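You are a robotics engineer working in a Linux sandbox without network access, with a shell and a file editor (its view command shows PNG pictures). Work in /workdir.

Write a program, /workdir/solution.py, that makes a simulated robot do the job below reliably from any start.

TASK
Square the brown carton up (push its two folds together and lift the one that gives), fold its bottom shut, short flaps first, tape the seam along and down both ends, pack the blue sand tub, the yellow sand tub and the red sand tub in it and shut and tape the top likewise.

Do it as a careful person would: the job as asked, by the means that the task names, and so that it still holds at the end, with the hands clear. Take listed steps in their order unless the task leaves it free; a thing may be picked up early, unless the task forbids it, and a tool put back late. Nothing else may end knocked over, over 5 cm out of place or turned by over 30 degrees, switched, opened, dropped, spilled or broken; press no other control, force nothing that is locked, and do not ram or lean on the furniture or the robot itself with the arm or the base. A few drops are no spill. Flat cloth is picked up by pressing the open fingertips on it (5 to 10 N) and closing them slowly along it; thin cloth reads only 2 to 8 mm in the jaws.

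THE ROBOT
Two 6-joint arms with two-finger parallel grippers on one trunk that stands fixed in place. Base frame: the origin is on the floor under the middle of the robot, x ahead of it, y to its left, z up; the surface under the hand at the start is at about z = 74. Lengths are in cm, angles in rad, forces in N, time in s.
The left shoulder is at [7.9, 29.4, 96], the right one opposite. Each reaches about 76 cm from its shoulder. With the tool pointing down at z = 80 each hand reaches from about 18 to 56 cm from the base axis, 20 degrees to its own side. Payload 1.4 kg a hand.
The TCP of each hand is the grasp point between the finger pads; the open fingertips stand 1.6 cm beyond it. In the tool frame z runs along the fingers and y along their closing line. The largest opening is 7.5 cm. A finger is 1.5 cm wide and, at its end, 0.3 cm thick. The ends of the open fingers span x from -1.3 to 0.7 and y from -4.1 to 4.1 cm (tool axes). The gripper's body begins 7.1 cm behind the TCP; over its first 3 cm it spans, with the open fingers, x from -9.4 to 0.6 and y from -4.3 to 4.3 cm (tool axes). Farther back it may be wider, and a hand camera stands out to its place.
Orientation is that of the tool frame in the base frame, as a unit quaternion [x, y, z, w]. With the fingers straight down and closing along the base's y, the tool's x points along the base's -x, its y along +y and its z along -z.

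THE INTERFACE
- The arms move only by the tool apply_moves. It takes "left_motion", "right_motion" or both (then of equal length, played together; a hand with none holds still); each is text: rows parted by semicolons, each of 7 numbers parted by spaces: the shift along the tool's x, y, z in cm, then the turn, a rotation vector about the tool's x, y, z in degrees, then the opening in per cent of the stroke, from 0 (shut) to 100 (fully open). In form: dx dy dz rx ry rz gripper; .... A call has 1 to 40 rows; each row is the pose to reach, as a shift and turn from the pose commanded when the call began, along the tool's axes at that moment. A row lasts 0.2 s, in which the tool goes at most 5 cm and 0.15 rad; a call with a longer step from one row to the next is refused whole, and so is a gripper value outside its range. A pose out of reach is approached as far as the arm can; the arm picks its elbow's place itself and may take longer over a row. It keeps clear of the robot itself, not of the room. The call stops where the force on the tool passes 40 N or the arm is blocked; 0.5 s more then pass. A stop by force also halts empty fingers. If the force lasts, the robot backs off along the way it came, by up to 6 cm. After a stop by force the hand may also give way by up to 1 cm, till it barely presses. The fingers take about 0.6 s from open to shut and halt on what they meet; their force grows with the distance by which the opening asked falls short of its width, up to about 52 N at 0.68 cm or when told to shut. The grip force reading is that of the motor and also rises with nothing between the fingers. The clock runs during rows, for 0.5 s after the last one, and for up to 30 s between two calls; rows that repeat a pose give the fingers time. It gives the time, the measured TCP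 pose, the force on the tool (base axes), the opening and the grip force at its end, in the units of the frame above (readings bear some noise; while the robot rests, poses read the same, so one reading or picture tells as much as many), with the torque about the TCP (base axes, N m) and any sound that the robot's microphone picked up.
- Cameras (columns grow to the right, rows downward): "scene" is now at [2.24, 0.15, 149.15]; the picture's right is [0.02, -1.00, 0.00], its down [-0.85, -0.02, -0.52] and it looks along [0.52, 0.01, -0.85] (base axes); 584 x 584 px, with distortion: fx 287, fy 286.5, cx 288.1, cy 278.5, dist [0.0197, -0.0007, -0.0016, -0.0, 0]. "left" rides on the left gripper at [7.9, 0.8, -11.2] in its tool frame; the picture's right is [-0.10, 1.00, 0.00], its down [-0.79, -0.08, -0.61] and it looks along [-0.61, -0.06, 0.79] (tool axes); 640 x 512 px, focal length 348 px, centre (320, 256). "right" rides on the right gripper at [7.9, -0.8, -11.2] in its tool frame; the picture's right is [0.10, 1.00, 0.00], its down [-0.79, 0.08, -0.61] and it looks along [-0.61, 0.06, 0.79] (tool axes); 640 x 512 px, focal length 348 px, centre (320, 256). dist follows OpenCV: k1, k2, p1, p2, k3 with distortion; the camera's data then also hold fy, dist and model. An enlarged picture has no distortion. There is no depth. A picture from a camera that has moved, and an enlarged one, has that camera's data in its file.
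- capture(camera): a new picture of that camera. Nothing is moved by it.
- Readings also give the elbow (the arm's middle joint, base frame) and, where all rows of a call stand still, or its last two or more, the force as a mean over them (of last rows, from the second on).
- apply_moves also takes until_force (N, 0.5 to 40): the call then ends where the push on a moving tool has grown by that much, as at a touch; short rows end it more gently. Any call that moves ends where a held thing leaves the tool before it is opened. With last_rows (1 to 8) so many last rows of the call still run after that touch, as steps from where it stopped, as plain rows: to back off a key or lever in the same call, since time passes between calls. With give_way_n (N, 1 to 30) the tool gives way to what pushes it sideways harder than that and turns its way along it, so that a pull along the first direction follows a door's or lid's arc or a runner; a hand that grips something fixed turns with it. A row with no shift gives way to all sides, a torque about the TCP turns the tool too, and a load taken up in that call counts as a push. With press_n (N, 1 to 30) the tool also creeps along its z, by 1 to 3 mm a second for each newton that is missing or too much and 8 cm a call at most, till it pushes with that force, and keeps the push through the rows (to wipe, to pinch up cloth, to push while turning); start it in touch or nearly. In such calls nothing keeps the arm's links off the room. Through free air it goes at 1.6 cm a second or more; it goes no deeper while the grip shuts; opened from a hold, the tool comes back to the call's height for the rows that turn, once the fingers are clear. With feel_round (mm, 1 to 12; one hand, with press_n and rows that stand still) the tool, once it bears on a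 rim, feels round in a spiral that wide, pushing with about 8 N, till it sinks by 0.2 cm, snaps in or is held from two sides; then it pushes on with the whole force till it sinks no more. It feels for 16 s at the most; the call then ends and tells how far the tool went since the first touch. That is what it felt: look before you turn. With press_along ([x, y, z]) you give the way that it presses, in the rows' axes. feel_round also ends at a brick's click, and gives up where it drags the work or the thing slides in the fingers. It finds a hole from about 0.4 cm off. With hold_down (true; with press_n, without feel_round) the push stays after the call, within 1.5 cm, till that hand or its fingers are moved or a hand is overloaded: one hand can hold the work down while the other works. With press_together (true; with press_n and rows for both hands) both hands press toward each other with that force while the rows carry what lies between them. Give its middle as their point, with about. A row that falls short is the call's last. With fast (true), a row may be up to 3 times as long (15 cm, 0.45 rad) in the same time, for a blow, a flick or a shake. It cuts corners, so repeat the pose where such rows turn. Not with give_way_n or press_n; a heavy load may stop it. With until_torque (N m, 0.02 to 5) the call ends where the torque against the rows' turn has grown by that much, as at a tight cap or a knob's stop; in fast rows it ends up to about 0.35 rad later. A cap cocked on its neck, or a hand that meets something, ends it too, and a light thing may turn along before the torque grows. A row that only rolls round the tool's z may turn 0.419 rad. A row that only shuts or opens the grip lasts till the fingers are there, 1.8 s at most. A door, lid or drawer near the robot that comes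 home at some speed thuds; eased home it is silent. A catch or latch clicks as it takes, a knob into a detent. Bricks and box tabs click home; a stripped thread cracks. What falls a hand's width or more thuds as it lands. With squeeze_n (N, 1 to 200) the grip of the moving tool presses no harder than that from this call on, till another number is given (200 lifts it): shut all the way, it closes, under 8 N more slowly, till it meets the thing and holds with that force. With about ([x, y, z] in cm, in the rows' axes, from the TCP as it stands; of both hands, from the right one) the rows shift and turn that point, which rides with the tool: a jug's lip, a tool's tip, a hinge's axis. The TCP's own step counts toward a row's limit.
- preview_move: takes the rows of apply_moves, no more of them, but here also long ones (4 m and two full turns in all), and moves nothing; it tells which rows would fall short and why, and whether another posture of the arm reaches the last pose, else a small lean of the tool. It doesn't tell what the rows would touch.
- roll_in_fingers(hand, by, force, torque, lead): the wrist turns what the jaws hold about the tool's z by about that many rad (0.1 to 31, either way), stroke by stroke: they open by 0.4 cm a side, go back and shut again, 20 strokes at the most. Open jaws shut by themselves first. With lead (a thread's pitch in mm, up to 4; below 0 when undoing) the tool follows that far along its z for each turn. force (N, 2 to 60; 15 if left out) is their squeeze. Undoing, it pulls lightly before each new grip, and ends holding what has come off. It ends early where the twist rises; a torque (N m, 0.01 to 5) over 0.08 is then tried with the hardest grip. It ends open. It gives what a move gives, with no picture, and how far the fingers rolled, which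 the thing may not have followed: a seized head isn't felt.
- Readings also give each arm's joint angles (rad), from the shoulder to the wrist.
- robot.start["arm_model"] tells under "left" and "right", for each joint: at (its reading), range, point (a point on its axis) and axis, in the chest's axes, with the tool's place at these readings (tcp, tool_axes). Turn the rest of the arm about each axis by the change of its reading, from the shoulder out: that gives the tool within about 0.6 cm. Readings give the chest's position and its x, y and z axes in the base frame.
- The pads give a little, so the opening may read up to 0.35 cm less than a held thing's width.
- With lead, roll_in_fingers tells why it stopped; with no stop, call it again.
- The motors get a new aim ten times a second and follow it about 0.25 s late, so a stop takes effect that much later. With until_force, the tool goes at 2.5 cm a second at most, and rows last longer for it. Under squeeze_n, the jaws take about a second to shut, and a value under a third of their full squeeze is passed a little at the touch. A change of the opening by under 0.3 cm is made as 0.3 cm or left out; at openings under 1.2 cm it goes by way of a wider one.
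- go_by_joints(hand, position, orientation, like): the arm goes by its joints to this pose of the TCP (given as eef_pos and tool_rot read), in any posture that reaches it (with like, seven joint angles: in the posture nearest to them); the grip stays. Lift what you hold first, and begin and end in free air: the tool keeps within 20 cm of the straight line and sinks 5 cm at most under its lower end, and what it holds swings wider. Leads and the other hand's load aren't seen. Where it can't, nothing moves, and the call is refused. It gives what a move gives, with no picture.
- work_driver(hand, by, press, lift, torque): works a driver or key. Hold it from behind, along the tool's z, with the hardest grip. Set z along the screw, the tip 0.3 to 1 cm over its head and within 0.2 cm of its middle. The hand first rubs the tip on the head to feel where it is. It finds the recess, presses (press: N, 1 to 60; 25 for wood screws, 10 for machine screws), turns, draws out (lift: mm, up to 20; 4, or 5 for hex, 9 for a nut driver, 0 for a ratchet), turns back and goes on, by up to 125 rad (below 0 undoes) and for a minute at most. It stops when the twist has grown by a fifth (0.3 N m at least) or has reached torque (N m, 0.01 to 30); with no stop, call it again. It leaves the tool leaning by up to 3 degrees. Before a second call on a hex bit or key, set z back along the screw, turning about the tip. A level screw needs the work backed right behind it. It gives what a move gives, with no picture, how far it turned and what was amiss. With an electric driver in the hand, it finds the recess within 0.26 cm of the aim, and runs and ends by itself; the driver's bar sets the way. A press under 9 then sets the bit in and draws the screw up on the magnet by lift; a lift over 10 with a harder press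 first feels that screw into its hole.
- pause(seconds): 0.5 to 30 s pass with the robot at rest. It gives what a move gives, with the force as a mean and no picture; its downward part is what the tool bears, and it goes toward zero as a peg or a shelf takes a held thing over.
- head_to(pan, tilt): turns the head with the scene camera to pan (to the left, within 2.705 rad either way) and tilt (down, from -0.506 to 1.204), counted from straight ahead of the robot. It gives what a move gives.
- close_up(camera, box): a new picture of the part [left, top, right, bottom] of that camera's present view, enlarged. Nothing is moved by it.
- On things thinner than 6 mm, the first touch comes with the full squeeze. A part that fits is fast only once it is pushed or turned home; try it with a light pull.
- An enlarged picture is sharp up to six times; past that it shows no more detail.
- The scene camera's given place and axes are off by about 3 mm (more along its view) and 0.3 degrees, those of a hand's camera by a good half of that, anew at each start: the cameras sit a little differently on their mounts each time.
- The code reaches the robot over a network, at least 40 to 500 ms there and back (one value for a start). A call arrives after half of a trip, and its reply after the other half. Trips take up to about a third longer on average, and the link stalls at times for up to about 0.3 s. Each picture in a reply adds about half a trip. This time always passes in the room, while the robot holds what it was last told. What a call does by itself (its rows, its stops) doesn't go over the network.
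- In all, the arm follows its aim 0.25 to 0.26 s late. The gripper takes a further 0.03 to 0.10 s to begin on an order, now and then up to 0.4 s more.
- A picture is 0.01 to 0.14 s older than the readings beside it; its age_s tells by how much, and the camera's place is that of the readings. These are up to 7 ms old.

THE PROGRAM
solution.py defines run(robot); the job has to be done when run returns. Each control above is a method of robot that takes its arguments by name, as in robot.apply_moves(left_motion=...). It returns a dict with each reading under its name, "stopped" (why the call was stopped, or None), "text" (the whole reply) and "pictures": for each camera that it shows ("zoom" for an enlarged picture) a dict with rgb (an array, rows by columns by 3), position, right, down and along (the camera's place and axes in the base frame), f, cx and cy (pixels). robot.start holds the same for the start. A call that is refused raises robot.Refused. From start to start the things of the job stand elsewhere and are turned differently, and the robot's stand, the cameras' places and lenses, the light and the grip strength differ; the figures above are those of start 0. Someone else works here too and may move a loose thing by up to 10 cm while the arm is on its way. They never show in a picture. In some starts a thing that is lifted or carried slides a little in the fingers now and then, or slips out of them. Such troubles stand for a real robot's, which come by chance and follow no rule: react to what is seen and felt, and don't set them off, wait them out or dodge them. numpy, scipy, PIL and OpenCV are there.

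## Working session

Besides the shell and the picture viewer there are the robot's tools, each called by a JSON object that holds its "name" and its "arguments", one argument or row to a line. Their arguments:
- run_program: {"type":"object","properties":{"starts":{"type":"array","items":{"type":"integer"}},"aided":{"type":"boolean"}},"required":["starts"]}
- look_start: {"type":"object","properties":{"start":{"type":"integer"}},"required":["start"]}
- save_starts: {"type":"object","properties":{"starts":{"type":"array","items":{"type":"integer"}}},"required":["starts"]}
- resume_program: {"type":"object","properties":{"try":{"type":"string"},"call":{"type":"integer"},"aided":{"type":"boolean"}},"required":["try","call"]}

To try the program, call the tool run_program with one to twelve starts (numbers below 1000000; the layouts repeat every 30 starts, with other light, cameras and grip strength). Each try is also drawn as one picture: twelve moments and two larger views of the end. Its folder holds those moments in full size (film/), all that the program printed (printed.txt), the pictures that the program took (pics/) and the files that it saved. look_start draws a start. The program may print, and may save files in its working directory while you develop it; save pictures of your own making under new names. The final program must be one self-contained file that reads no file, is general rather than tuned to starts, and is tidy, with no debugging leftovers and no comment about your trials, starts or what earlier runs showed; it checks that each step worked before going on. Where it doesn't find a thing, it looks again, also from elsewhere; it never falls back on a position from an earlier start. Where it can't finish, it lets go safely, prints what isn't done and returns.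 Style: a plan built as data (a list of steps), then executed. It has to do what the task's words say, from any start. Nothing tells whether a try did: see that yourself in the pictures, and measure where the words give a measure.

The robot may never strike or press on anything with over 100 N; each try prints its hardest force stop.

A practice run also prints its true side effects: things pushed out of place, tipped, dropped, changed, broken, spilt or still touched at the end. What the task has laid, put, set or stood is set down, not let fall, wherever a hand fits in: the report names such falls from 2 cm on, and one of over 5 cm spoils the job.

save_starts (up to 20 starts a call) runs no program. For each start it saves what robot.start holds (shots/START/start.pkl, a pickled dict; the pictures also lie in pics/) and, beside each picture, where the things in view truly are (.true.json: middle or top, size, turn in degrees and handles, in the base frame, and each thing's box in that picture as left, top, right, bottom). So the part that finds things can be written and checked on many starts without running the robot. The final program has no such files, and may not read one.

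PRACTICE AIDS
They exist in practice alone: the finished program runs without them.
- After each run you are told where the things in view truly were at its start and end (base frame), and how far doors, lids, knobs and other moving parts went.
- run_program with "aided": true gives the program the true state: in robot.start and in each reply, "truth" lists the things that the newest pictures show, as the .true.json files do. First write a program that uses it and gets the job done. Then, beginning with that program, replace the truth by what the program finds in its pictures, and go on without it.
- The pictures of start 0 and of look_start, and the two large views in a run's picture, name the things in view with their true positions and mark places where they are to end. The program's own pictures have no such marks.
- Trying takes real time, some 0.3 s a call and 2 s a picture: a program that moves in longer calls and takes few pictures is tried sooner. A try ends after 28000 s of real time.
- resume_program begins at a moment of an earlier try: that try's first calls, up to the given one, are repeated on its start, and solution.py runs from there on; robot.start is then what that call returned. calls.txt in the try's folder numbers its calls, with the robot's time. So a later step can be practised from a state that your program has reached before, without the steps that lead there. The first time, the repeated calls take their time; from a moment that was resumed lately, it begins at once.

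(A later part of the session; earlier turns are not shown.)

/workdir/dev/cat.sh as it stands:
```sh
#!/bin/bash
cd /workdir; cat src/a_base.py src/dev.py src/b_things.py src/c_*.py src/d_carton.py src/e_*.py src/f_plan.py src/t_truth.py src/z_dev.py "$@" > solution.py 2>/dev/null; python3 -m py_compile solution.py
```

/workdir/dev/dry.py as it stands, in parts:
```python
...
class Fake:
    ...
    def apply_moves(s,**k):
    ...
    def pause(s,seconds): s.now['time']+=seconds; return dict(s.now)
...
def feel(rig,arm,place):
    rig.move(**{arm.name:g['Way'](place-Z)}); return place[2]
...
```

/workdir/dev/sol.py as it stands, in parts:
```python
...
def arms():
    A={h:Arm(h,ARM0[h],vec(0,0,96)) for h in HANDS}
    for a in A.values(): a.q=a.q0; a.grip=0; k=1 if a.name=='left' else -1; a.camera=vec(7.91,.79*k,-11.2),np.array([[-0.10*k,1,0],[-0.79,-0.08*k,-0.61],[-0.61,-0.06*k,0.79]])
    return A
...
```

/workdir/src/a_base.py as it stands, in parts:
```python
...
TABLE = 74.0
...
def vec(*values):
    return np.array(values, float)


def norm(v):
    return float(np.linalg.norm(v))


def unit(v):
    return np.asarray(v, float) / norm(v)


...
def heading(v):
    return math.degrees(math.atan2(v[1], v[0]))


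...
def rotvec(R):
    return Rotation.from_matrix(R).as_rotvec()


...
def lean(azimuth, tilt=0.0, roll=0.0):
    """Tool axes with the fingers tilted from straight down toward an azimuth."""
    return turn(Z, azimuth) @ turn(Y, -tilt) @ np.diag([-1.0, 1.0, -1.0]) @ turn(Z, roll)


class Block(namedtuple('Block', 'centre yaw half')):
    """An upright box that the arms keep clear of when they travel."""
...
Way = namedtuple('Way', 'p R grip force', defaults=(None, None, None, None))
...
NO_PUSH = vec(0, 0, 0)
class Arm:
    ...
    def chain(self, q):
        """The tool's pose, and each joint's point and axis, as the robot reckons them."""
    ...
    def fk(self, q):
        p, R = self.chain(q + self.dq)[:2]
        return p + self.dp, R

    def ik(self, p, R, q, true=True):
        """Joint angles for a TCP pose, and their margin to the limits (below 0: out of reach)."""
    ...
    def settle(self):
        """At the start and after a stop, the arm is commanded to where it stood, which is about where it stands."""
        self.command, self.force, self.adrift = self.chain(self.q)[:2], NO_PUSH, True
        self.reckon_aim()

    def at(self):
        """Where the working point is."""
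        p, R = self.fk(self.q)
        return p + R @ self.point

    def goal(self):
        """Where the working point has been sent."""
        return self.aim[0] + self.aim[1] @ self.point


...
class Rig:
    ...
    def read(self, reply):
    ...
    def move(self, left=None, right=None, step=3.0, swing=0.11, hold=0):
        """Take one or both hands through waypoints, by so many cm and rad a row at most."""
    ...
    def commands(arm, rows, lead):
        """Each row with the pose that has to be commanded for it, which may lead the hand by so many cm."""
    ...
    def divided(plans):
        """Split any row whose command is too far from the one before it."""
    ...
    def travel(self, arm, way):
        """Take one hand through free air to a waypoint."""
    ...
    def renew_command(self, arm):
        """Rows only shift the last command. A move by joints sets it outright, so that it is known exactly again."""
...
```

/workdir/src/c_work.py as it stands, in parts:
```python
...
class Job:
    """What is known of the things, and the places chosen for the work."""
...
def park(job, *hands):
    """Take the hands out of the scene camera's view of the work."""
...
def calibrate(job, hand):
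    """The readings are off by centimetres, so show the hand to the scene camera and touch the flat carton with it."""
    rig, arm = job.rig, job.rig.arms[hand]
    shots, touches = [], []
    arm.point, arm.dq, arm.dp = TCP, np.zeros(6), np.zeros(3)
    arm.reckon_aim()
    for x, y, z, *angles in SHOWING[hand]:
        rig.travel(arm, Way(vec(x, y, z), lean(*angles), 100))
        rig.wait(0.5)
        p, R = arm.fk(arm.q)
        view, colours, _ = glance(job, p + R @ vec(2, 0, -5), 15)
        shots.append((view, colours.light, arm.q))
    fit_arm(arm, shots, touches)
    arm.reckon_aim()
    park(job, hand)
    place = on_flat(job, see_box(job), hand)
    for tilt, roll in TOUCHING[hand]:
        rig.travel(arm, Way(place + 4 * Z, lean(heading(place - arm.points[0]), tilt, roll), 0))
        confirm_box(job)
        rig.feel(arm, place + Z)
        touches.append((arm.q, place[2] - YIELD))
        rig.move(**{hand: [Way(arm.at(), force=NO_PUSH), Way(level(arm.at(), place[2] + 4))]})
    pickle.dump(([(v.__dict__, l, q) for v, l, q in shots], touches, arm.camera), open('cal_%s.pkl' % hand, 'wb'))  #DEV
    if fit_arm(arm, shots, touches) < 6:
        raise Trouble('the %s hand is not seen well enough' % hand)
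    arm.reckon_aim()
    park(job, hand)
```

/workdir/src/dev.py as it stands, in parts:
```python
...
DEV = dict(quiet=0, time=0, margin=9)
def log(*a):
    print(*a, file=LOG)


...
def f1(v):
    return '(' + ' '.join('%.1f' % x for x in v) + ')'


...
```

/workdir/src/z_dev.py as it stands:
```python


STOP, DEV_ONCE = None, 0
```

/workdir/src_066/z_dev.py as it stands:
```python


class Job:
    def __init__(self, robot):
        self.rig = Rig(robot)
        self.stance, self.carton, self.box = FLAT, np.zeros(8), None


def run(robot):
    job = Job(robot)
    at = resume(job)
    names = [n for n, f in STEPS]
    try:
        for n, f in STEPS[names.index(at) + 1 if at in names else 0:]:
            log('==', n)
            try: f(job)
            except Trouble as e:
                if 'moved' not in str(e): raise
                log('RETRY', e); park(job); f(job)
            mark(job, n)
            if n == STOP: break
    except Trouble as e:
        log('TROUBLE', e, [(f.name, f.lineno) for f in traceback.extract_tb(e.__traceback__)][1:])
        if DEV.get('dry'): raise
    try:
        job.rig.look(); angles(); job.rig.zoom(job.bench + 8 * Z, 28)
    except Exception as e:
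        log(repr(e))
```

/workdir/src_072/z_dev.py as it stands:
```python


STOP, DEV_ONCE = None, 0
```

```bash
cd /workdir && cat > tmp/x.py <<'E'

def run(robot):
    job = Job(robot); rig = job.rig
    rig.blocks['things'] = Block(vec(75, 0, TABLE), 0, vec(47, 120, 8))
    park(job); del rig.blocks['things']
    arm = rig.left
    DEV['quiet'] = 1
    def state(tag, r, cmd, qc):
        p, R = arm.chain(arm.q)[:2]
        log('  ', tag, 'lag %.1f' % norm(cmd[0] - p), 'ang %.2f' % norm(rotvec(R.T @ cmd[1])), np.round(qc - arm.q, 2), 'F', r['left_ft_force'], (r['stopped'] or '')[:22])
    def raw(rows):
        plan = rig.divided({arm: rig.commands(arm, rows, 99)})[arm]
        p0, R0 = arm.command
        txt = ';'.join(' '.join('%.3f' % v for v in (*(R0.T @ (p - p0)), *np.degrees(rotvec(R0.T @ R)), 0)) for row, (p, R) in plan)
        q0, t0 = arm.q, DEV['time']
        r = rig.read(robot.apply_moves(left_motion=txt))
        row, arm.command = plan[-1]; arm.force = row.force; arm.aim = (row.p - row.R @ arm.point, row.R)
        qc = arm.ik(*arm.command, arm.q, true=False)[0]
        r = dict(r, n=len(plan), dt=DEV['time'] - t0)
        return r, arm.command, qc
    def again(place, R):
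        for a in rig.arms.values(): a.settle()
        rig.move(left=Way(arm.at() + 3 * Z, R, 0, NO_PUSH)); rig.renew_command(arm)
        rig.move(left=[Way(place + 2 * Z, R), Way(place, R)], step=1)
    for x, y, tilt in ((39.5, -10, 25), (39.5, -10, 48), (44, -24, 48), (39.5, 15, 10)):
        R = lean(heading(vec(x, y, 0) - arm.points[0]), tilt)
        rig.travel(arm, Way(vec(x, y, 86), R, 0)); rig.move(left=Way(vec(x, y, 77.5)))
        place = vec(x, y, rig.feel(arm, vec(x, y, 76.5)))
        rig.move(left=Way(place, force=NO_PUSH))
        log('POSE', x, y, tilt, f1(place), np.round(arm.q, 2))
        last = None
        for F in np.arange(5, 30, 0.8):
            r, cmd, qc = raw([Way(place, R, 0, -F * Z)])
            if r['stopped']:
                if last: arm.q, keep = last[3], arm.q; state('last ok F=%.1f' % (F - .8), *last[:3]); arm.q = keep
                log('   stair stop at F=%.1f' % F, r['n'], r['stopped'][:60]); break
            last = r, cmd, qc, arm.q
        else:
            state('never', r, cmd, qc); rig.move(left=Way(place, force=NO_PUSH))
        again(place, R)
        for share in (0.6, 0.75, 0.9):
            G = F * share
            r, cmd, qc = raw([Way(place, R, 0, -f * Z) for f in np.linspace(0, G, 7)[1:]] + [Way(place, R, 0, -G * Z)] * 8)
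            state('ramp F=%.1f n%d dt%.1f' % (G, r['n'], r['dt']), r, cmd, qc)
            if r['stopped']: again(place, R)
            else: rig.move(left=Way(place, force=NO_PUSH))
        rig.move(left=Way(place + 10 * Z))
E
dev/cat.sh tmp/x.py
```

```text
(no output)
```

{"name": "run_program", "arguments": {
  "starts": [14],
  "aided": true
}}

```text
start 14: the program crashed; ended at 84 s after 54 calls; force stops 1, the hardest at 40 N; side effects: none; picture: runs/082_start14/film.png
truly, at the start (base frame, cm): blue sand tub middle [49.5, 3.7, 76.5], turned -109.0 degrees; brown carton inside top [47.0, -26.0, 81.8], turned -90.0 degrees; yellow sand tub middle [52.3, -5.7, 76.5], turned -71.0 degrees; red sand tub middle [58.5, 2.0, 76.5], turned -102.0 degrees; brown carton front bottom flap middle [42.6, -26.0, 74.2], turned to 0.0 degrees (shut 90.0, open 0.0); brown carton back bottom flap middle [42.6, -41.0, 75.1], turned to 0.0 degrees (shut 90.0, open 0.0); brown carton left bottom flap middle [43.0, -22.5, 74.8], turned to 0.0 degrees (shut 90.0, open 0.0); brown carton back wall middle [51.5, -41.0, 75.1], turned to 178.0 degrees (shut 90.0, open 0.0); brown carton left wall middle [51.5, -22.5, 74.8], turned to 2.0 degrees (shut 90.0, open 0.0); folded yellow t-shirt middle [51.8, 25.8, 77.1], turned -89.0 degrees; brown carton front top flap middle [60.4, -26.0, 74.2], turned to 0.0 degrees (shut 90.0, open 0.0); brown carton left top flap middle [60.0, -22.5, 74.8], turned to 0.0 degrees (shut 90.0, open 0.0); brown carton back top flap middle [60.4, -41.0, 75.1], turned to 0.0 degrees (shut 90.0, open 0.0); folded yellow t-shirt middle [52.9, 25.1, 75.0], turned -91.0 degrees; order tray middle [53.5, -1.0, 74.6], turned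 -90.0 degrees; red tape gun middle [56.0, -64.0, 76.9], turned 5.0 degrees
truly, at the end (base frame, cm): blue sand tub middle [49.5, 3.7, 76.5], turned -109.0 degrees; brown carton inside top [47.0, -26.0, 81.8], turned -90.0 degrees; yellow sand tub middle [52.3, -5.7, 76.5], turned -71.0 degrees; red sand tub middle [58.5, 2.0, 76.5], turned -102.0 degrees; brown carton left bottom flap middle [43.0, -22.5, 74.8], turned to 0.0 degrees (shut 90.0, open 0.0); order tray middle [53.5, -1.0, 74.6], turned -90.0 degrees; brown carton front bottom flap middle [42.6, -26.0, 74.2], turned to 0.0 degrees (shut 90.0, open 0.0); brown carton left wall middle [51.5, -22.5, 74.8], turned to 2.0 degrees (shut 90.0, open 0.0); brown carton left top flap middle [60.0, -22.5, 74.8], turned to 0.0 degrees (shut 90.0, open 0.0); brown carton front top flap middle [60.4, -26.0, 74.2], turned to 0.0 degrees (shut 90.0, open 0.0); brown carton back bottom flap middle [42.6, -41.0, 75.1], turned to 0.0 degrees (shut 90.0, open 0.0); brown carton right bottom flap middle [43.0, -44.5, 74.4], turned to -0.0 degrees (shut 90.0, open 0.0); brown carton back wall middle [51.5, -41.0, 75.1], turned to 178.0 degrees (shut 90.0, open 0.0); folded yellow t-shirt middle [52.9, 25.1, 75.0], turned -91.0 degrees; folded yellow t-shirt middle [51.8, 25.8, 77.1], turned -89.0 degrees; brown carton back top flap middle [60.4, -41.0, 75.1], turned to 0.0 degrees (shut 90.0, open 0.0)
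truly, parts that move: brown carton front bottom flap turns from 90 (shut) to 0 (open) degrees: 0 at the start, 0 to 0 on the way, 0 at the end; brown carton back bottom flap turns from 90 (shut) to 0 (open) degrees: 0 at the start, 0 to 0 on the way, 0 at the end; brown carton left bottom flap turns from 90 (shut) to 0 (open) degrees: 0 at the start, 0 to 0 on the way, 0 at the end; brown carton back wall turns from 90 (shut) to 0 (open) degrees: 178 at the start, 178 to 178 on the way, 178 at the end; brown carton left wall turns from 90 (shut) to 0 (open) degrees: 2 at the start, 2 to 2 on the way, 2 at the end; brown carton front top flap turns from 90 (shut) to 0 (open) degrees: 0 at the start, 0 to 0 on the way, 0 at the end; brown carton left top flap turns from 90 (shut) to 0 (open) degrees: 0 at the start, 0 to 0 on the way, 0 at the end; brown carton back top flap turns from 90 (shut) to 0 (open) degrees: 0 at the start, 0 to 0 on the way, 0 at the end
Traceback (most recent call last):
  File "solution.py", line 2298, in run
    place = vec(x, y, rig.feel(arm, vec(x, y, 76.5)))
                      ~~~~~~~~^^^^^^^^^^^^^^^^^^^^^^
  File "solution.py", line 366, in feel
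    self.move(**{arm.name: [Way(place, force=-push * Z) for push in np.linspace(0, 7, 11)]}, step=0.6)
    ~~~~~~~~~^^^^^^^^^^^^^^^^^^^^^^^^^^^^^^^^^^^^^^^^^^^^^^^^^^^^^^^^^^^^^^^^^^^^^^^^^^^^^^^^^^^^^^^^^
  File "solution.py", line 345, in move
    self.play(self.divided({arm: self.commands(arm, r + r[-1:] * hold, LEAD) for arm, r in rows.items()}))
    ~~~~~~~~~^^^^^^^^^^^^^^^^^^^^^^^^^^^^^^^^^^^^^^^^^^^^^^^^^^^^^^^^^^^^^^^^^^^^^^^^^^^^^^^^^^^^^^^^^^^^^
  File "solution.py", line 426, in play
    raise Trouble('a move was stopped: %s' % (reply['stopped'] or 'out of reach'))
<run_path>.Trouble: a move was stopped: stopped in row 8 (left hand): the force on the tool passed its limit at 40 N (the readings are from after the stop); the commanded pose is now the measured one
```

```bash
cd /workdir && grep -v 'RENEW\|^t[0-9]' runs/082*/log.txt | cut -c1-200
```

```text
POSE 39.5 -10 25 (39.5 -10.0 74.8) [ 0.87  0.92  1.4   0.39  1.57 -0.  ]
   last ok F=28.2 lag 15.1 ang 0.44 [-0.    0.16  0.09  0.18 -0.    0.  ] F [2.0, -2.9, 25.9] 
   stair stop at F=29.0 1 stopped in row 1 (left hand): the arm was blocked (hand on s
   ramp F=17.4 n14 dt3.4 lag 9.8 ang 0.27 [-0.    0.1   0.06  0.11 -0.    0.  ] F [0.6, -0.5, 16.5] 
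   ramp F=21.7 n14 dt3.5 lag 12.0 ang 0.34 [-0.    0.13  0.08  0.13  0.    0.01] F [-0.4, 1.1, 21.2] 
   ramp F=26.1 n14 dt3.4 lag 14.2 ang 0.41 [0.   0.15 0.09 0.16 0.   0.  ] F [1.6, -1.7, 24.0] 
```

```bash
cd /workdir && grep -v 'RENEW' runs/082*/log.txt | tail -3 | cut -c1-200; python3 - <<'E'
s=open('/workdir/tmp/x.py').read()
s=s.replace("for x, y, tilt in ((39.5, -10, 25), (39.5, -10, 48), (44, -24, 48), (39.5, 15, 10)):","for x, y, tilt, roll in ((40, -10, 38, 0), (44, -24, 42, 0), (44, -24, 55, -80), (40, 15, 10, 0), (40, 0, 45, -85)):")
s=s.replace("arm.points[0]), tilt)","arm.points[0]), tilt, roll)")
s=s.replace("77.5)))","79)))").replace("vec(x, y, 76.5)","vec(x, y, 78.5)").replace("(0.6, 0.75, 0.9)","(0.75, 0.92)").replace("np.arange(5, 30, 0.8)","np.arange(5, 34, 0.8)")
open('/workdir/tmp/x.py','w').write(s)
E
dev/cat.sh tmp/x.py
```

```text
   ramp F=21.7 n14 dt3.5 lag 12.0 ang 0.34 [-0.    0.13  0.08  0.13  0.    0.01] F [-0.4, 1.1, 21.2] 
   ramp F=26.1 n14 dt3.4 lag 14.2 ang 0.41 [0.   0.15 0.09 0.16 0.   0.  ] F [1.6, -1.7, 24.0] 
t84 l (39.5 -10.0 74.8) e(-0.5 0.7 0.2) F(0.0 0.0 -7.0)lag(-2.4 2.7 -4.6) w0.0 stopped in row 8 (left hand): the force on the tool passed its limit at 40 N (the readings are from after the stop); the 
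```

{"name": "run_program", "arguments": {
  "starts": [14],
  "aided": true
}}

```text
start 14: the program ran to its end; ended at 246 s after 157 calls; force stops 0; side effects: none; picture: runs/083_start14/film.png
truly, at the start (base frame, cm): blue sand tub middle [49.5, 3.7, 76.5], turned -109.0 degrees; brown carton inside top [47.0, -26.0, 81.8], turned -90.0 degrees; yellow sand tub middle [52.3, -5.7, 76.5], turned -71.0 degrees; red sand tub middle [58.5, 2.0, 76.5], turned -102.0 degrees; brown carton front bottom flap middle [42.6, -26.0, 74.2], turned to 0.0 degrees (shut 90.0, open 0.0); brown carton back bottom flap middle [42.6, -41.0, 75.1], turned to 0.0 degrees (shut 90.0, open 0.0); brown carton left bottom flap middle [43.0, -22.5, 74.8], turned to 0.0 degrees (shut 90.0, open 0.0); brown carton back wall middle [51.5, -41.0, 75.1], turned to 178.0 degrees (shut 90.0, open 0.0); brown carton left wall middle [51.5, -22.5, 74.8], turned to 2.0 degrees (shut 90.0, open 0.0); folded yellow t-shirt middle [51.8, 25.8, 77.1], turned -89.0 degrees; brown carton front top flap middle [60.4, -26.0, 74.2], turned to 0.0 degrees (shut 90.0, open 0.0); brown carton left top flap middle [60.0, -22.5, 74.8], turned to 0.0 degrees (shut 90.0, open 0.0); brown carton back top flap middle [60.4, -41.0, 75.1], turned to 0.0 degrees (shut 90.0, open 0.0); folded yellow t-shirt middle [52.9, 25.1, 75.0], turned -91.0 degrees; order tray middle [53.5, -1.0, 74.6], turned -90.0 degrees; red tape gun middle [56.0, -64.0, 76.9], turned 5.0 degrees
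truly, at the end (base frame, cm): brown carton middle [52.4, -27.1, 74.2], turned -89.0 degrees; blue sand tub middle [49.5, 3.7, 76.5], turned -109.0 degrees; brown carton inside top [47.9, -27.1, 81.8], turned -89.0 degrees; yellow sand tub middle [52.3, -5.7, 76.5], turned -71.0 degrees; red sand tub middle [58.5, 2.0, 76.5], turned -102.0 degrees; order tray middle [53.5, -1.0, 74.6], turned -90.0 degrees; brown carton left bottom flap middle [43.8, -23.6, 74.8], turned to 0.4 degrees (shut 90.0, open 0.0); folded yellow t-shirt middle [51.8, 25.8, 77.1], turned -89.0 degrees; brown carton left wall middle [52.3, -23.6, 74.8], turned to 2.0 degrees (shut 90.0, open 0.0); folded yellow t-shirt middle [52.9, 25.1, 75.0], turned -91.0 degrees; brown carton front bottom flap middle [43.5, -27.2, 74.2], turned to -0.0 degrees (shut 90.0, open 0.0); brown carton back bottom flap middle [43.6, -42.1, 75.1], turned to 0.0 degrees (shut 90.0, open 0.0); brown carton left top flap middle [60.8, -23.5, 74.8], turned to 0.0 degrees (shut 90.0, open 0.0); brown carton right bottom flap middle [44.0, -45.7, 74.4], turned to -0.0 degrees (shut 90.0, open 0.0); brown carton front top flap middle [61.2, -27.0, 74.2], turned to 0.0 degrees (shut 90.0, open 0.0); brown carton back wall middle [52.5, -42.1, 75.1], turned to 178.0 degrees (shut 90.0, open 0.0)
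truly, parts that move: brown carton front bottom flap turns from 90 (shut) to 0 (open) degrees: 0 at the start, 0 to 0 on the way, -0 at the end; brown carton back bottom flap turns from 90 (shut) to 0 (open) degrees: 0 at the start, 0 to 0 on the way, 0 at the end; brown carton left bottom flap turns from 90 (shut) to 0 (open) degrees: 0 at the start, 0 to 0.4 on the way, 0.4 at the end; brown carton back wall turns from 90 (shut) to 0 (open) degrees: 178 at the start, 178 to 178 on the way, 178 at the end; brown carton left wall turns from 90 (shut) to 0 (open) degrees: 2 at the start, 2 to 2 on the way, 2 at the end; brown carton front top flap turns from 90 (shut) to 0 (open) degrees: 0 at the start, 0 to 0 on the way, 0 at the end; brown carton left top flap turns from 90 (shut) to 0 (open) degrees: 0 at the start, 0 to 0 on the way, 0 at the end; brown carton back top flap turns from 90 (shut) to 0 (open) degrees: 0 at the start, 0 to 0 on the way, 0 at the end
```

```bash
cd /workdir && grep -v 'RENEW\|^t[0-9]' runs/083*/log.txt | cut -c1-200
```

```text
POSE 40 -10 38 (40.0 -10.0 74.9) [ 0.86  0.8   1.73 -0.05  1.57  0.  ]
   last ok F=16.2 lag 11.7 ang 0.35 [-0.    0.1   0.06  0.19  0.    0.  ] F [0.5, -0.2, 15.7] 
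   stair stop at F=17.0 1 stopped in row 1 (left hand): the arm was blocked (hand on s
   ramp F=12.7 n14 dt3.4 lag 9.3 ang 0.27 [-0.    0.08  0.05  0.14  0.    0.  ] F [-0.5, 0.5, 12.9] 
   ramp F=15.6 n14 dt3.4 lag 11.3 ang 0.33 [-0.    0.09  0.06  0.17  0.    0.  ] F [-0.1, -0.4, 15.3] 
POSE 44 -24 42 (44.0 -24.0 76.2) [0.96 1.27 0.76 0.37 1.57 0.  ]
   last ok F=11.4 lag 10.8 ang 0.29 [-0.    0.09  0.06  0.15  0.    0.  ] F [-3.9, 5.2, 12.4] 
   stair stop at F=12.2 1 stopped in row 1 (left hand): the arm was blocked (hand on s
   ramp F=9.1 n14 dt3.4 lag 8.9 ang 0.24 [-0.    0.07  0.04  0.12  0.    0.  ] F [0.4, -0.6, 8.7] 
   ramp F=11.2 n14 dt3.4 lag 10.8 ang 0.28 [-0.    0.08  0.06  0.14  0.    0.  ] F [2.8, -4.1, 11.6] 
POSE 44 -24 55 (44.0 -24.0 76.0) [ 0.88  1.13  1.35 -0.31  1.5   1.35]
   last ok F=9.0 lag 10.6 ang 0.28 [-0.    0.07  0.05  0.17  0.03 -0.03] F [-2.1, 3.2, 11.3] 
   stair stop at F=9.8 1 stopped in row 1 (left hand): the arm was blocked; the comma
   ramp F=7.3 n14 dt3.4 lag 8.7 ang 0.23 [-0.    0.06  0.04  0.13  0.02 -0.02] F [-1.1, 0.5, 7.6] 
   ramp F=9.0 n14 dt3.9 lag 11.7 ang 0.32 [ 0.    0.08  0.05  0.19  0.03 -0.04] F [0.2, 0.1, 0.0] stopped in row 14 (lef
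POSE 40 15 10 (40.0 15.0 74.2) [0.42 0.65 1.9  0.42 1.57 0.  ]
   never lag 8.1 ang 0.22 [-0.    0.13  0.07  0.02 -0.   -0.  ] F [1.3, -0.3, 27.4] 
   ramp F=25.3 n14 dt3.4 lag 6.4 ang 0.17 [-0.    0.11  0.05  0.01 -0.    0.  ] F [-0.5, 0.3, 24.0] 
   ramp F=31.1 n14 dt3.4 lag 7.7 ang 0.20 [-0.    0.12  0.07  0.   -0.    0.  ] F [1.1, -0.8, 27.7] 
POSE 40 0 45 (40.0 0.0 74.4) [ 0.6   0.69  2.33 -0.67  1.48  1.4 ]
   last ok F=13.0 lag 9.9 ang 0.32 [ 0.    0.07  0.04  0.21  0.05 -0.04] F [-0.6, -0.6, 13.3] 
   stair stop at F=13.8 1 stopped in row 1 (left hand): the arm was blocked (hand on s
   ramp F=10.3 n14 dt3.4 lag 7.9 ang 0.25 [-0.    0.06  0.03  0.16  0.04 -0.03] F [0.3, -1.0, 9.9] 
   ramp F=12.7 n14 dt3.4 lag 9.7 ang 0.31 [-0.    0.07  0.04  0.2   0.05 -0.04] F [1.6, -1.4, 10.7] 
```

```bash
cd /workdir && python3 - <<'E'
s=open('/workdir/tmp/x.py').read()
s=s[:s.index("    for x, y, tilt, roll in")]
s=s.replace("def raw(rows):","def raw(rows, **kw):").replace("left_motion=txt)","left_motion=txt, **kw)")
s+='''    for x, y, tilt, roll in ((40, 0, 45, -85), (44, -24, 55, -80)):
        R = lean(heading(vec(x, y, 0) - arm.points[0]), tilt, roll)
        rig.travel(arm, Way(vec(x, y, 86), R, 0)); rig.move(left=Way(vec(x, y, 79)))
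        place = vec(x, y, rig.feel(arm, vec(x, y, 78.5)))
        rig.move(left=Way(place, force=NO_PUSH))
        log('POSE', x, y, tilt, f1(place), np.round(arm.q, 2))
        G = 16 if y == 0 else 13
        for kw in ({}, dict(give_way_n=30), dict(until_force=40), dict(fast=True), dict(until_torque=5)):
            try:
                r, cmd, qc = raw([Way(place, R, 0, -f * Z) for f in np.linspace(0, G, 7)[1:]] + [Way(place, R, 0, -G * Z)] * 8, **kw)
            except robot.Refused as e:
                log('refused', kw, e); continue
            state('%s n%d dt%.1f' % (kw, r['n'], r['dt']), r, cmd, qc)
            log('      ', f1(arm.at() - place), [l for l in r['text'].split('\\n') if not l.startswith(('left_', 'right_', 'chest', 'head', 'truth', 'time'))])
            if r['stopped']: again(place, R)
            else:
                rig.move(left=[Way(place, force=NO_PUSH), Way(place + 3 * Z)]); log('       after', f1(arm.at() - arm.goal())); rig.renew_command(arm); rig.move(left=Way(place))
        r, cmd, qc = raw([Way(place, R, 0, -f * Z) for f in np.linspace(0, 6, 4)[1:]])
        state('pre', r, cmd, qc)
        d = unit(cmd[0] - arm.chain(arm.q)[0]) @ cmd[1]
        r = rig.read(robot.apply_moves(left_motion=';'.join(['0 0 0 0 0 0 0'] * 20), press_n=G * 0.85, press_along=d.tolist(), hold_down=True))
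        state('press', r, cmd, qc)
        log('      ', f1(arm.at() - place), [l for l in r['text'].split('\\n') if not l.startswith(('left_', 'right_', 'chest', 'head', 'truth', 'time'))])
        r = rig.read(robot.pause(seconds=2)); state('pause', r, cmd, qc)
        rig.move(right=Way(rig.right.goal() + Z)); r = rig.read(robot.pause(seconds=1)); state('other', r, cmd, qc)
        rig.move(left=[Way(place, force=NO_PUSH), Way(place + 5 * Z)]); log('       after', f1(arm.at() - arm.goal())); 
        rig.move(left=Way(place + 10 * Z)); rig.renew_command(arm)
'''
open('/workdir/tmp/x.py','w').write(s)
E
dev/cat.sh tmp/x.py
```

```text
(no output)
```

{"name": "run_program", "arguments": {
  "starts": [14],
  "aided": true
}}

```text
start 14: the program ran to its end; ended at 147 s after 70 calls; force stops 0; side effects: none; picture: runs/084_start14/film.png
truly, at the start (base frame, cm): blue sand tub middle [49.5, 3.7, 76.5], turned -109.0 degrees; brown carton inside top [47.0, -26.0, 81.8], turned -90.0 degrees; yellow sand tub middle [52.3, -5.7, 76.5], turned -71.0 degrees; red sand tub middle [58.5, 2.0, 76.5], turned -102.0 degrees; brown carton front bottom flap middle [42.6, -26.0, 74.2], turned to 0.0 degrees (shut 90.0, open 0.0); brown carton back bottom flap middle [42.6, -41.0, 75.1], turned to 0.0 degrees (shut 90.0, open 0.0); brown carton left bottom flap middle [43.0, -22.5, 74.8], turned to 0.0 degrees (shut 90.0, open 0.0); brown carton back wall middle [51.5, -41.0, 75.1], turned to 178.0 degrees (shut 90.0, open 0.0); brown carton left wall middle [51.5, -22.5, 74.8], turned to 2.0 degrees (shut 90.0, open 0.0); folded yellow t-shirt middle [51.8, 25.8, 77.1], turned -89.0 degrees; brown carton front top flap middle [60.4, -26.0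, 74.2], turned to 0.0 degrees (shut 90.0, open 0.0); brown carton left top flap middle [60.0, -22.5, 74.8], turned to 0.0 degrees (shut 90.0, open 0.0); brown carton back top flap middle [60.4, -41.0, 75.1], turned to 0.0 degrees (shut 90.0, open 0.0); folded yellow t-shirt middle [52.9, 25.1, 75.0], turned -91.0 degrees; order tray middle [53.5, -1.0, 74.6], turned -90.0 degrees; red tape gun middle [56.0, -64.0, 76.9], turned 5.0 degrees
truly, at the end (base frame, cm): blue sand tub middle [49.5, 3.7, 76.5], turned -109.0 degrees; brown carton inside top [46.4, -25.2, 81.8], turned -90.0 degrees; yellow sand tub middle [52.3, -5.7, 76.5], turned -71.0 degrees; red sand tub middle [58.5, 2.0, 76.5], turned -102.0 degrees; brown carton left bottom flap middle [42.4, -21.7, 74.8], turned to 0.4 degrees (shut 90.0, open 0.0); brown carton front bottom flap middle [42.0, -25.2, 74.2], turned to -0.0 degrees (shut 90.0, open 0.0); brown carton left wall middle [50.9, -21.7, 74.8], turned to 2.0 degrees (shut 90.0, open 0.0); brown carton left top flap middle [59.4, -21.8, 74.8], turned to 0.0 degrees (shut 90.0, open 0.0); brown carton front top flap middle [59.8, -25.3, 74.2], turned to 0.0 degrees (shut 90.0, open 0.0); brown carton back bottom flap middle [41.9, -40.2, 75.1], turned to 0.0 degrees (shut 90.0, open 0.0); brown carton back wall middle [50.8, -40.2, 75.1], turned to 178.0 degrees (shut 90.0, open 0.0); brown carton right bottom flap middle [42.3, -43.7, 74.4], turned to -0.0 degrees (shut 90.0, open 0.0); order tray middle [53.5, -1.0, 74.6], turned -90.0 degrees; brown carton back top flap middle [59.7, -40.3, 75.1], turned to 0.0 degrees (shut 90.0, open 0.0); green fabric paint middle [78.0, -47.0, 77.9], turned -90.0 degrees; red tape gun middle [56.0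, -64.0, 76.9], turned 5.0 degrees
truly, parts that move: brown carton front bottom flap turns from 90 (shut) to 0 (open) degrees: 0 at the start, 0 to 0 on the way, -0 at the end; brown carton back bottom flap turns from 90 (shut) to 0 (open) degrees: 0 at the start, 0 to 0 on the way, 0 at the end; brown carton left bottom flap turns from 90 (shut) to 0 (open) degrees: 0 at the start, 0 to 0.4 on the way, 0.4 at the end; brown carton back wall turns from 90 (shut) to 0 (open) degrees: 178 at the start, 178 to 178 on the way, 178 at the end; brown carton left wall turns from 90 (shut) to 0 (open) degrees: 2 at the start, 2 to 2 on the way, 2 at the end; brown carton front top flap turns from 90 (shut) to 0 (open) degrees: 0 at the start, 0 to 0 on the way, 0 at the end; brown carton left top flap turns from 90 (shut) to 0 (open) degrees: 0 at the start, 0 to 0 on the way, 0 at the end; brown carton back top flap turns from 90 (shut) to 0 (open) degrees: 0 at the start, 0 to 0 on the way, 0 at the end
```

```bash
cd /workdir && grep -v 'RENEW\|^t[0-9]' runs/084*/log.txt | cut -c1-260
```

```text
POSE 40 0 45 (40.0 0.0 74.4) [ 0.6   0.68  2.34 -0.66  1.48  1.4 ]
   {} n14 dt3.4 lag 12.0 ang 0.39 [-0.    0.09  0.05  0.24  0.06 -0.05] F [-1.0, 0.5, 16.6] 
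       (-0.5 0.5 -0.6) ["left joints allow a turn about the tool's z of: [3.665, -0.698]"]
       after (-0.0 0.0 -0.1)
   {'give_way_n': 30} n14 dt3.9 lag 13.3 ang 0.44 [ 0.    0.09  0.05  0.3   0.08 -0.07] F [1.4, -0.9, 0.2] stopped in row 14 (lef
       (0.1 -0.3 0.5) ["left joints allow a turn about the tool's z of: [3.491, -0.524]", 'stops so far: 1', 'stopped in row 14 (left hand): the arm was blocked (hand on something outside); the commanded pose is now the measured one']
   {'until_force': 40} n14 dt7.8 lag 13.5 ang 0.45 [ 0.    0.09  0.05  0.31  0.09 -0.07] F [0.5, -1.0, 0.4] stopped in row 14 (lef
       (0.1 -0.5 0.7) ["left joints allow a turn about the tool's z of: [3.491, -0.524]", 'stops so far: 2', 'stopped in row 14 (left hand): the arm was blocked (hand on something outside); the commanded pose is now the measured one']
   {'fast': True} n14 dt3.4 lag 11.9 ang 0.39 [-0.    0.09  0.04  0.25  0.06 -0.05] F [-0.2, 1.4, 17.4] 
       (-0.7 0.3 -0.6) ["left joints allow a turn about the tool's z of: [3.665, -0.698]", 'stops so far: 2']
       after (0.2 -0.1 -0.0)
   {'until_torque': 5} n14 dt3.9 lag 13.6 ang 0.45 [ 0.    0.09  0.05  0.3   0.08 -0.06] F [1.0, -0.9, -0.4] stopped in row 14 (lef
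       (0.2 -0.5 0.7) ["left joints allow a turn about the tool's z of: [3.491, -0.524]", 'stops so far: 3', 'stopped in row 14 (left hand): the arm was blocked (hand on something outside); the commanded pose is now the measured one']
   pre lag 4.6 ang 0.15 [ 0.    0.03  0.02  0.09  0.03 -0.01] F [-0.6, -0.4, 5.4] 
   press lag 3.7 ang 0.34 [ 0.02 -0.11 -0.1   0.54  0.07 -0.02] F [-1.2, -1.0, 13.5] 
       (-0.6 0.5 -0.5) ["left joints allow a turn about the tool's z of: [2.618, -0.524]", 'stops so far: 3']
   pause lag 3.5 ang 0.39 [ 0.02 -0.16 -0.11  0.65  0.08 -0.03] F [-0.1, -1.4, 12.6] 
   other lag 3.5 ang 0.39 [ 0.02 -0.16 -0.11  0.65  0.08 -0.03] F [0.8, -1.4, 12.0] 
       after (-3.7 3.0 -5.0)
POSE 44 -24 55 (44.0 -24.0 76.0) [ 0.87  1.13  1.36 -0.31  1.5   1.36]
   {} n14 dt3.9 lag 16.3 ang 0.45 [ 0.    0.11  0.06  0.28  0.04 -0.05] F [0.0, 1.8, 0.3] stopped in row 14 (lef
       (0.1 -0.2 0.5) ["left joints allow a turn about the tool's z of: [3.491, -0.698]", 'stops so far: 4', 'stopped in row 14 (left hand): the arm was blocked; the commanded pose is now the measured one']
   {'give_way_n': 30} n14 dt3.9 lag 16.4 ang 0.45 [-0.    0.11  0.06  0.28  0.04 -0.06] F [-0.4, -0.3, 0.1] stopped in row 14 (lef
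       (0.0 -0.3 0.6) ["left joints allow a turn about the tool's z of: [3.491, -0.698]", 'stops so far: 5', 'stopped in row 14 (left hand): the arm was blocked; the commanded pose is now the measured one']
   {'until_force': 40} n14 dt9.1 lag 16.3 ang 0.46 [ 0.    0.1   0.06  0.29  0.05 -0.06] F [-0.7, 1.0, 0.6] stopped in row 14 (lef
       (0.1 -0.3 0.5) ["left joints allow a turn about the tool's z of: [3.491, -0.698]", 'stops so far: 6', 'stopped in row 14 (left hand): the arm was blocked; the commanded pose is now the measured one']
   {'fast': True} n14 dt3.9 lag 16.4 ang 0.45 [-0.    0.11  0.07  0.27  0.05 -0.05] F [-0.9, 1.3, -1.2] stopped in row 14 (lef
       (0.0 -0.3 0.6) ["left joints allow a turn about the tool's z of: [3.491, -0.698]", 'stops so far: 7', 'stopped in row 14 (left hand): the arm was blocked; the commanded pose is now the measured one']
   {'until_torque': 5} n14 dt3.9 lag 16.4 ang 0.46 [-0.    0.11  0.05  0.3   0.04 -0.06] F [-0.4, -0.8, -0.1] stopped in row 14 (lef
       (-0.1 -0.4 0.6) ["left joints allow a turn about the tool's z of: [3.491, -0.698]", 'stops so far: 8', 'stopped in row 14 (left hand): the arm was blocked; the commanded pose is now the measured one']
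   pre lag 7.2 ang 0.19 [-0.    0.05  0.03  0.1   0.02 -0.02] F [0.8, -0.1, 6.2] 
   press lag 6.7 ang 0.31 [ 0.    0.02 -0.07  0.35  0.04 -0.03] F [-3.6, 4.9, 13.8] 
       (-0.4 0.1 -0.4) ["left joints allow a turn about the tool's z of: [3.491, -0.698]", 'stops so far: 8']
   pause lag 6.5 ang 0.34 [ 0.01  0.01 -0.08  0.41  0.04 -0.03] F [-1.0, 1.4, 11.1] 
   other lag 6.5 ang 0.35 [ 0.01  0.01 -0.09  0.43  0.05 -0.03] F [-1.1, 2.0, 11.5] 
       after (-2.0 2.3 -4.9)
```

```bash
cd /workdir && python3 - <<'E'
s=open('/workdir/tmp/x.py').read()
s=s[:s.index("    for x, y, tilt, roll in")]
s+='''    for x, y, tilt, roll in ((40, 0, 45, -85), (44, -24, 55, -80), (44, -24, 42, 0)):
        R = lean(heading(vec(x, y, 0) - arm.points[0]), tilt, roll)
        rig.travel(arm, Way(vec(x, y, 86), R, 0)); rig.move(left=Way(vec(x, y, 79)))
        place = vec(x, y, rig.feel(arm, vec(x, y, 78.5)))
        rig.move(left=Way(place, force=NO_PUSH))
        log('POSE', x, y, tilt, f1(place), np.round(arm.q, 2))
        G = 16 if y == 0 else 13
        for kw in (dict(press_n=G), dict(press_n=G, hold_down=True), dict(press_n=G - 3, hold_down=True)):
            rig.move(left=Way(place, force=-7 * Z))
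            r, cmd, qc = raw([Way(place, R, 0, -G * Z)], press_along=(-Z @ arm.command[1]).tolist(), **kw)
            state('%s n%d dt%.1f' % (kw, r['n'], r['dt']), r, cmd, qc)
            log('      ', f1(arm.at() - place), [l for l in r['text'].split('\\n') if not l.startswith(('left', 'right_', 'chest', 'head', 'truth', 'time'))])
            if r['stopped']: again(place, R); continue
            r = rig.read(robot.pause(seconds=5)); state('    pause', r, cmd, qc)
            rig.move(left=[Way(place, force=NO_PUSH), Way(place + 6 * Z)]); log('       after', f1(arm.at() - arm.goal()), np.round(rotvec(arm.fk(arm.q)[1] @ R.T), 2)); rig.renew_command(arm); rig.move(left=Way(place))
        rig.move(left=Way(place + 10 * Z))
'''
open('/workdir/tmp/x.py','w').write(s)
E
dev/cat.sh tmp/x.py
```

```text
(no output)
```

{"name": "run_program", "arguments": {
  "starts": [14],
  "aided": true
}}

```text
start 14: the program ran to its end; ended at 129 s after 70 calls; force stops 0; side effects: none; picture: runs/085_start14/film.png
truly, at the start (base frame, cm): blue sand tub middle [49.5, 3.7, 76.5], turned -109.0 degrees; brown carton inside top [47.0, -26.0, 81.8], turned -90.0 degrees; yellow sand tub middle [52.3, -5.7, 76.5], turned -71.0 degrees; red sand tub middle [58.5, 2.0, 76.5], turned -102.0 degrees; brown carton front bottom flap middle [42.6, -26.0, 74.2], turned to 0.0 degrees (shut 90.0, open 0.0); brown carton back bottom flap middle [42.6, -41.0, 75.1], turned to 0.0 degrees (shut 90.0, open 0.0); brown carton left bottom flap middle [43.0, -22.5, 74.8], turned to 0.0 degrees (shut 90.0, open 0.0); brown carton back wall middle [51.5, -41.0, 75.1], turned to 178.0 degrees (shut 90.0, open 0.0); brown carton left wall middle [51.5, -22.5,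 74.8], turned to 2.0 degrees (shut 90.0, open 0.0); folded yellow t-shirt middle [51.8, 25.8, 77.1], turned -89.0 degrees; brown carton front top flap middle [60.4, -26.0, 74.2], turned to 0.0 degrees (shut 90.0, open 0.0); brown carton left top flap middle [60.0, -22.5, 74.8], turned to 0.0 degrees (shut 90.0, open 0.0); brown carton back top flap middle [60.4, -41.0, 75.1], turned to 0.0 degrees (shut 90.0, open 0.0); folded yellow t-shirt middle [52.9, 25.1, 75.0], turned -91.0 degrees; order tray middle [53.5, -1.0, 74.6], turned -90.0 degrees; red tape gun middle [56.0, -64.0, 76.9], turned 5.0 degrees
truly, at the end (base frame, cm): blue sand tub middle [49.5, 3.7, 76.5], turned -109.0 degrees; yellow sand tub middle [52.3, -5.7, 76.5], turned -71.0 degrees; red sand tub middle [58.5, 2.0, 76.5], turned -102.0 degrees; brown carton left bottom flap middle [43.7, -23.5, 74.8], turned to 0.4 degrees (shut 90.0, open 0.0); brown carton front bottom flap middle [43.4, -27.0, 74.2], turned to 0.0 degrees (shut 90.0, open 0.0); brown carton left wall middle [52.2, -23.4, 74.8], turned to 2.0 degrees (shut 90.0, open 0.0); brown carton left top flap middle [60.7, -23.3, 74.8], turned to 0.0 degrees (shut 90.0, open 0.0); brown carton front top flap middle [61.1, -26.9, 74.2], turned to 0.0 degrees (shut 90.0, open 0.0); brown carton back bottom flap middle [43.5, -42.0, 75.1], turned to 0.0 degrees (shut 90.0, open 0.0); brown carton back wall middle [52.4, -41.9, 75.1], turned to 178.0 degrees (shut 90.0, open 0.0); brown carton right bottom flap middle [43.9, -45.5, 74.4], turned to -0.0 degrees (shut 90.0, open 0.0); order tray middle [53.5, -1.0, 74.6], turned -90.0 degrees; brown carton back top flap middle [61.3, -41.8, 75.1], turned to 0.0 degrees (shut 90.0,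 open 0.0); green fabric paint middle [78.0, -47.0, 77.9], turned -90.0 degrees; red tape gun middle [56.0, -64.0, 76.9], turned 5.0 degrees
truly, parts that move: brown carton front bottom flap turns from 90 (shut) to 0 (open) degrees: 0 at the start, 0 to 0 on the way, 0 at the end; brown carton back bottom flap turns from 90 (shut) to 0 (open) degrees: 0 at the start, 0 to 0 on the way, 0 at the end; brown carton left bottom flap turns from 90 (shut) to 0 (open) degrees: 0 at the start, 0 to 0.4 on the way, 0.4 at the end; brown carton back wall turns from 90 (shut) to 0 (open) degrees: 178 at the start, 178 to 178 on the way, 178 at the end; brown carton left wall turns from 90 (shut) to 0 (open) degrees: 2 at the start, 2 to 2 on the way, 2 at the end; brown carton front top flap turns from 90 (shut) to 0 (open) degrees: 0 at the start, 0 to 0 on the way, 0 at the end; brown carton left top flap turns from 90 (shut) to 0 (open) degrees: 0 at the start, 0 to 0 on the way, 0 at the end; brown carton back top flap turns from 90 (shut) to 0 (open) degrees: 0 at the start, 0 to 0 on the way, 0 at the end
```

```bash
cd /workdir && grep -v 'RENEW\|^t[0-9]' runs/085*/log.txt | cut -c1-260
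```

```text
POSE 40 0 45 (40.0 0.0 74.4) [ 0.6   0.68  2.33 -0.66  1.49  1.4 ]
   {'press_n': 16} n2 dt1.0 lag 12.0 ang 0.40 [ 0.    0.08  0.05  0.27  0.07 -0.05] F [-4.0, 5.0, 23.9] 
       (-0.4 0.4 -0.6) []
       pause lag 12.0 ang 0.40 [ 0.    0.08  0.04  0.27  0.07 -0.05] F [-3.3, 4.1, 22.7] 
       after (-0.1 -0.0 -0.8) [-0.01  0.01  0.  ]
   {'press_n': 16, 'hold_down': True} n2 dt1.0 lag 12.0 ang 0.41 [ 0.    0.08  0.04  0.28  0.07 -0.05] F [-4.1, 4.3, 22.6] 
       (-0.5 0.3 -0.5) []
       pause lag 12.0 ang 0.40 [ 0.    0.08  0.04  0.28  0.08 -0.05] F [-2.9, 3.4, 20.1] 
       after (-0.1 0.1 -0.6) [-0.  0. -0.]
   {'press_n': 13, 'hold_down': True} n2 dt0.9 lag 12.0 ang 0.40 [ 0.    0.08  0.04  0.27  0.07 -0.04] F [-2.1, 3.3, 20.8] 
       (-0.5 0.4 -0.5) []
       pause lag 12.0 ang 0.40 [ 0.    0.08  0.04  0.27  0.07 -0.05] F [-1.8, 2.3, 15.3] 
       after (0.0 0.0 -0.2) [-0.  0.  0.]
POSE 44 -24 55 (44.0 -24.0 76.0) [ 0.88  1.13  1.35 -0.31  1.5   1.35]
   {'press_n': 13} n2 dt1.5 lag 16.0 ang 0.44 [ 0.    0.1   0.06  0.27  0.06 -0.05] F [-2.9, 2.0, 1.3] stopped in row 2 (left
       (-0.1 -0.2 0.2) ['stops so far: 1', 'stopped in row 2 (left hand): the arm was blocked; the commanded pose is now the measured one']
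   {'press_n': 13, 'hold_down': True} n2 dt1.5 lag 15.9 ang 0.44 [-0.    0.1   0.06  0.28  0.05 -0.05] F [-3.1, 3.9, 1.6] stopped in row 2 (left
       (-0.2 -0.2 0.1) ['stops so far: 2', 'stopped in row 2 (left hand): the arm was blocked; the commanded pose is now the measured one']
   {'press_n': 10, 'hold_down': True} n2 dt1.5 lag 16.0 ang 0.45 [-0.    0.11  0.05  0.29  0.05 -0.05] F [-1.7, 3.0, 0.3] stopped in row 2 (left
       (-0.2 -0.2 0.2) ['stops so far: 3', 'stopped in row 2 (left hand): the arm was blocked; the commanded pose is now the measured one']
POSE 44 -24 42 (44.0 -24.0 76.2) [0.96 1.28 0.75 0.37 1.57 0.  ]
   {'press_n': 13} n2 dt1.5 lag 13.6 ang 0.37 [-0.    0.1   0.07  0.2  -0.   -0.  ] F [-0.9, 0.9, 0.4] stopped in row 2 (left
       (0.2 -0.5 0.4) ['stops so far: 4', 'stopped in row 2 (left hand): the arm was blocked (hand on something outside); the commanded pose is now the measured one']
   {'press_n': 13, 'hold_down': True} n2 dt1.5 lag 13.6 ang 0.37 [-0.    0.11  0.07  0.2  -0.    0.  ] F [-0.5, -0.7, -0.1] stopped in row 2 (left
       (0.2 -0.4 0.4) ['stops so far: 5', 'stopped in row 2 (left hand): the arm was blocked (hand on something outside); the commanded pose is now the measured one']
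   {'press_n': 10, 'hold_down': True} n2 dt1.5 lag 13.7 ang 0.38 [-0.    0.11  0.06  0.21  0.   -0.  ] F [1.5, -0.2, 0.1] stopped in row 2 (left
       (0.1 -0.6 0.5) ['stops so far: 6', 'stopped in row 2 (left hand): the arm was blocked (hand on something outside); the commanded pose is now the measured one']
```

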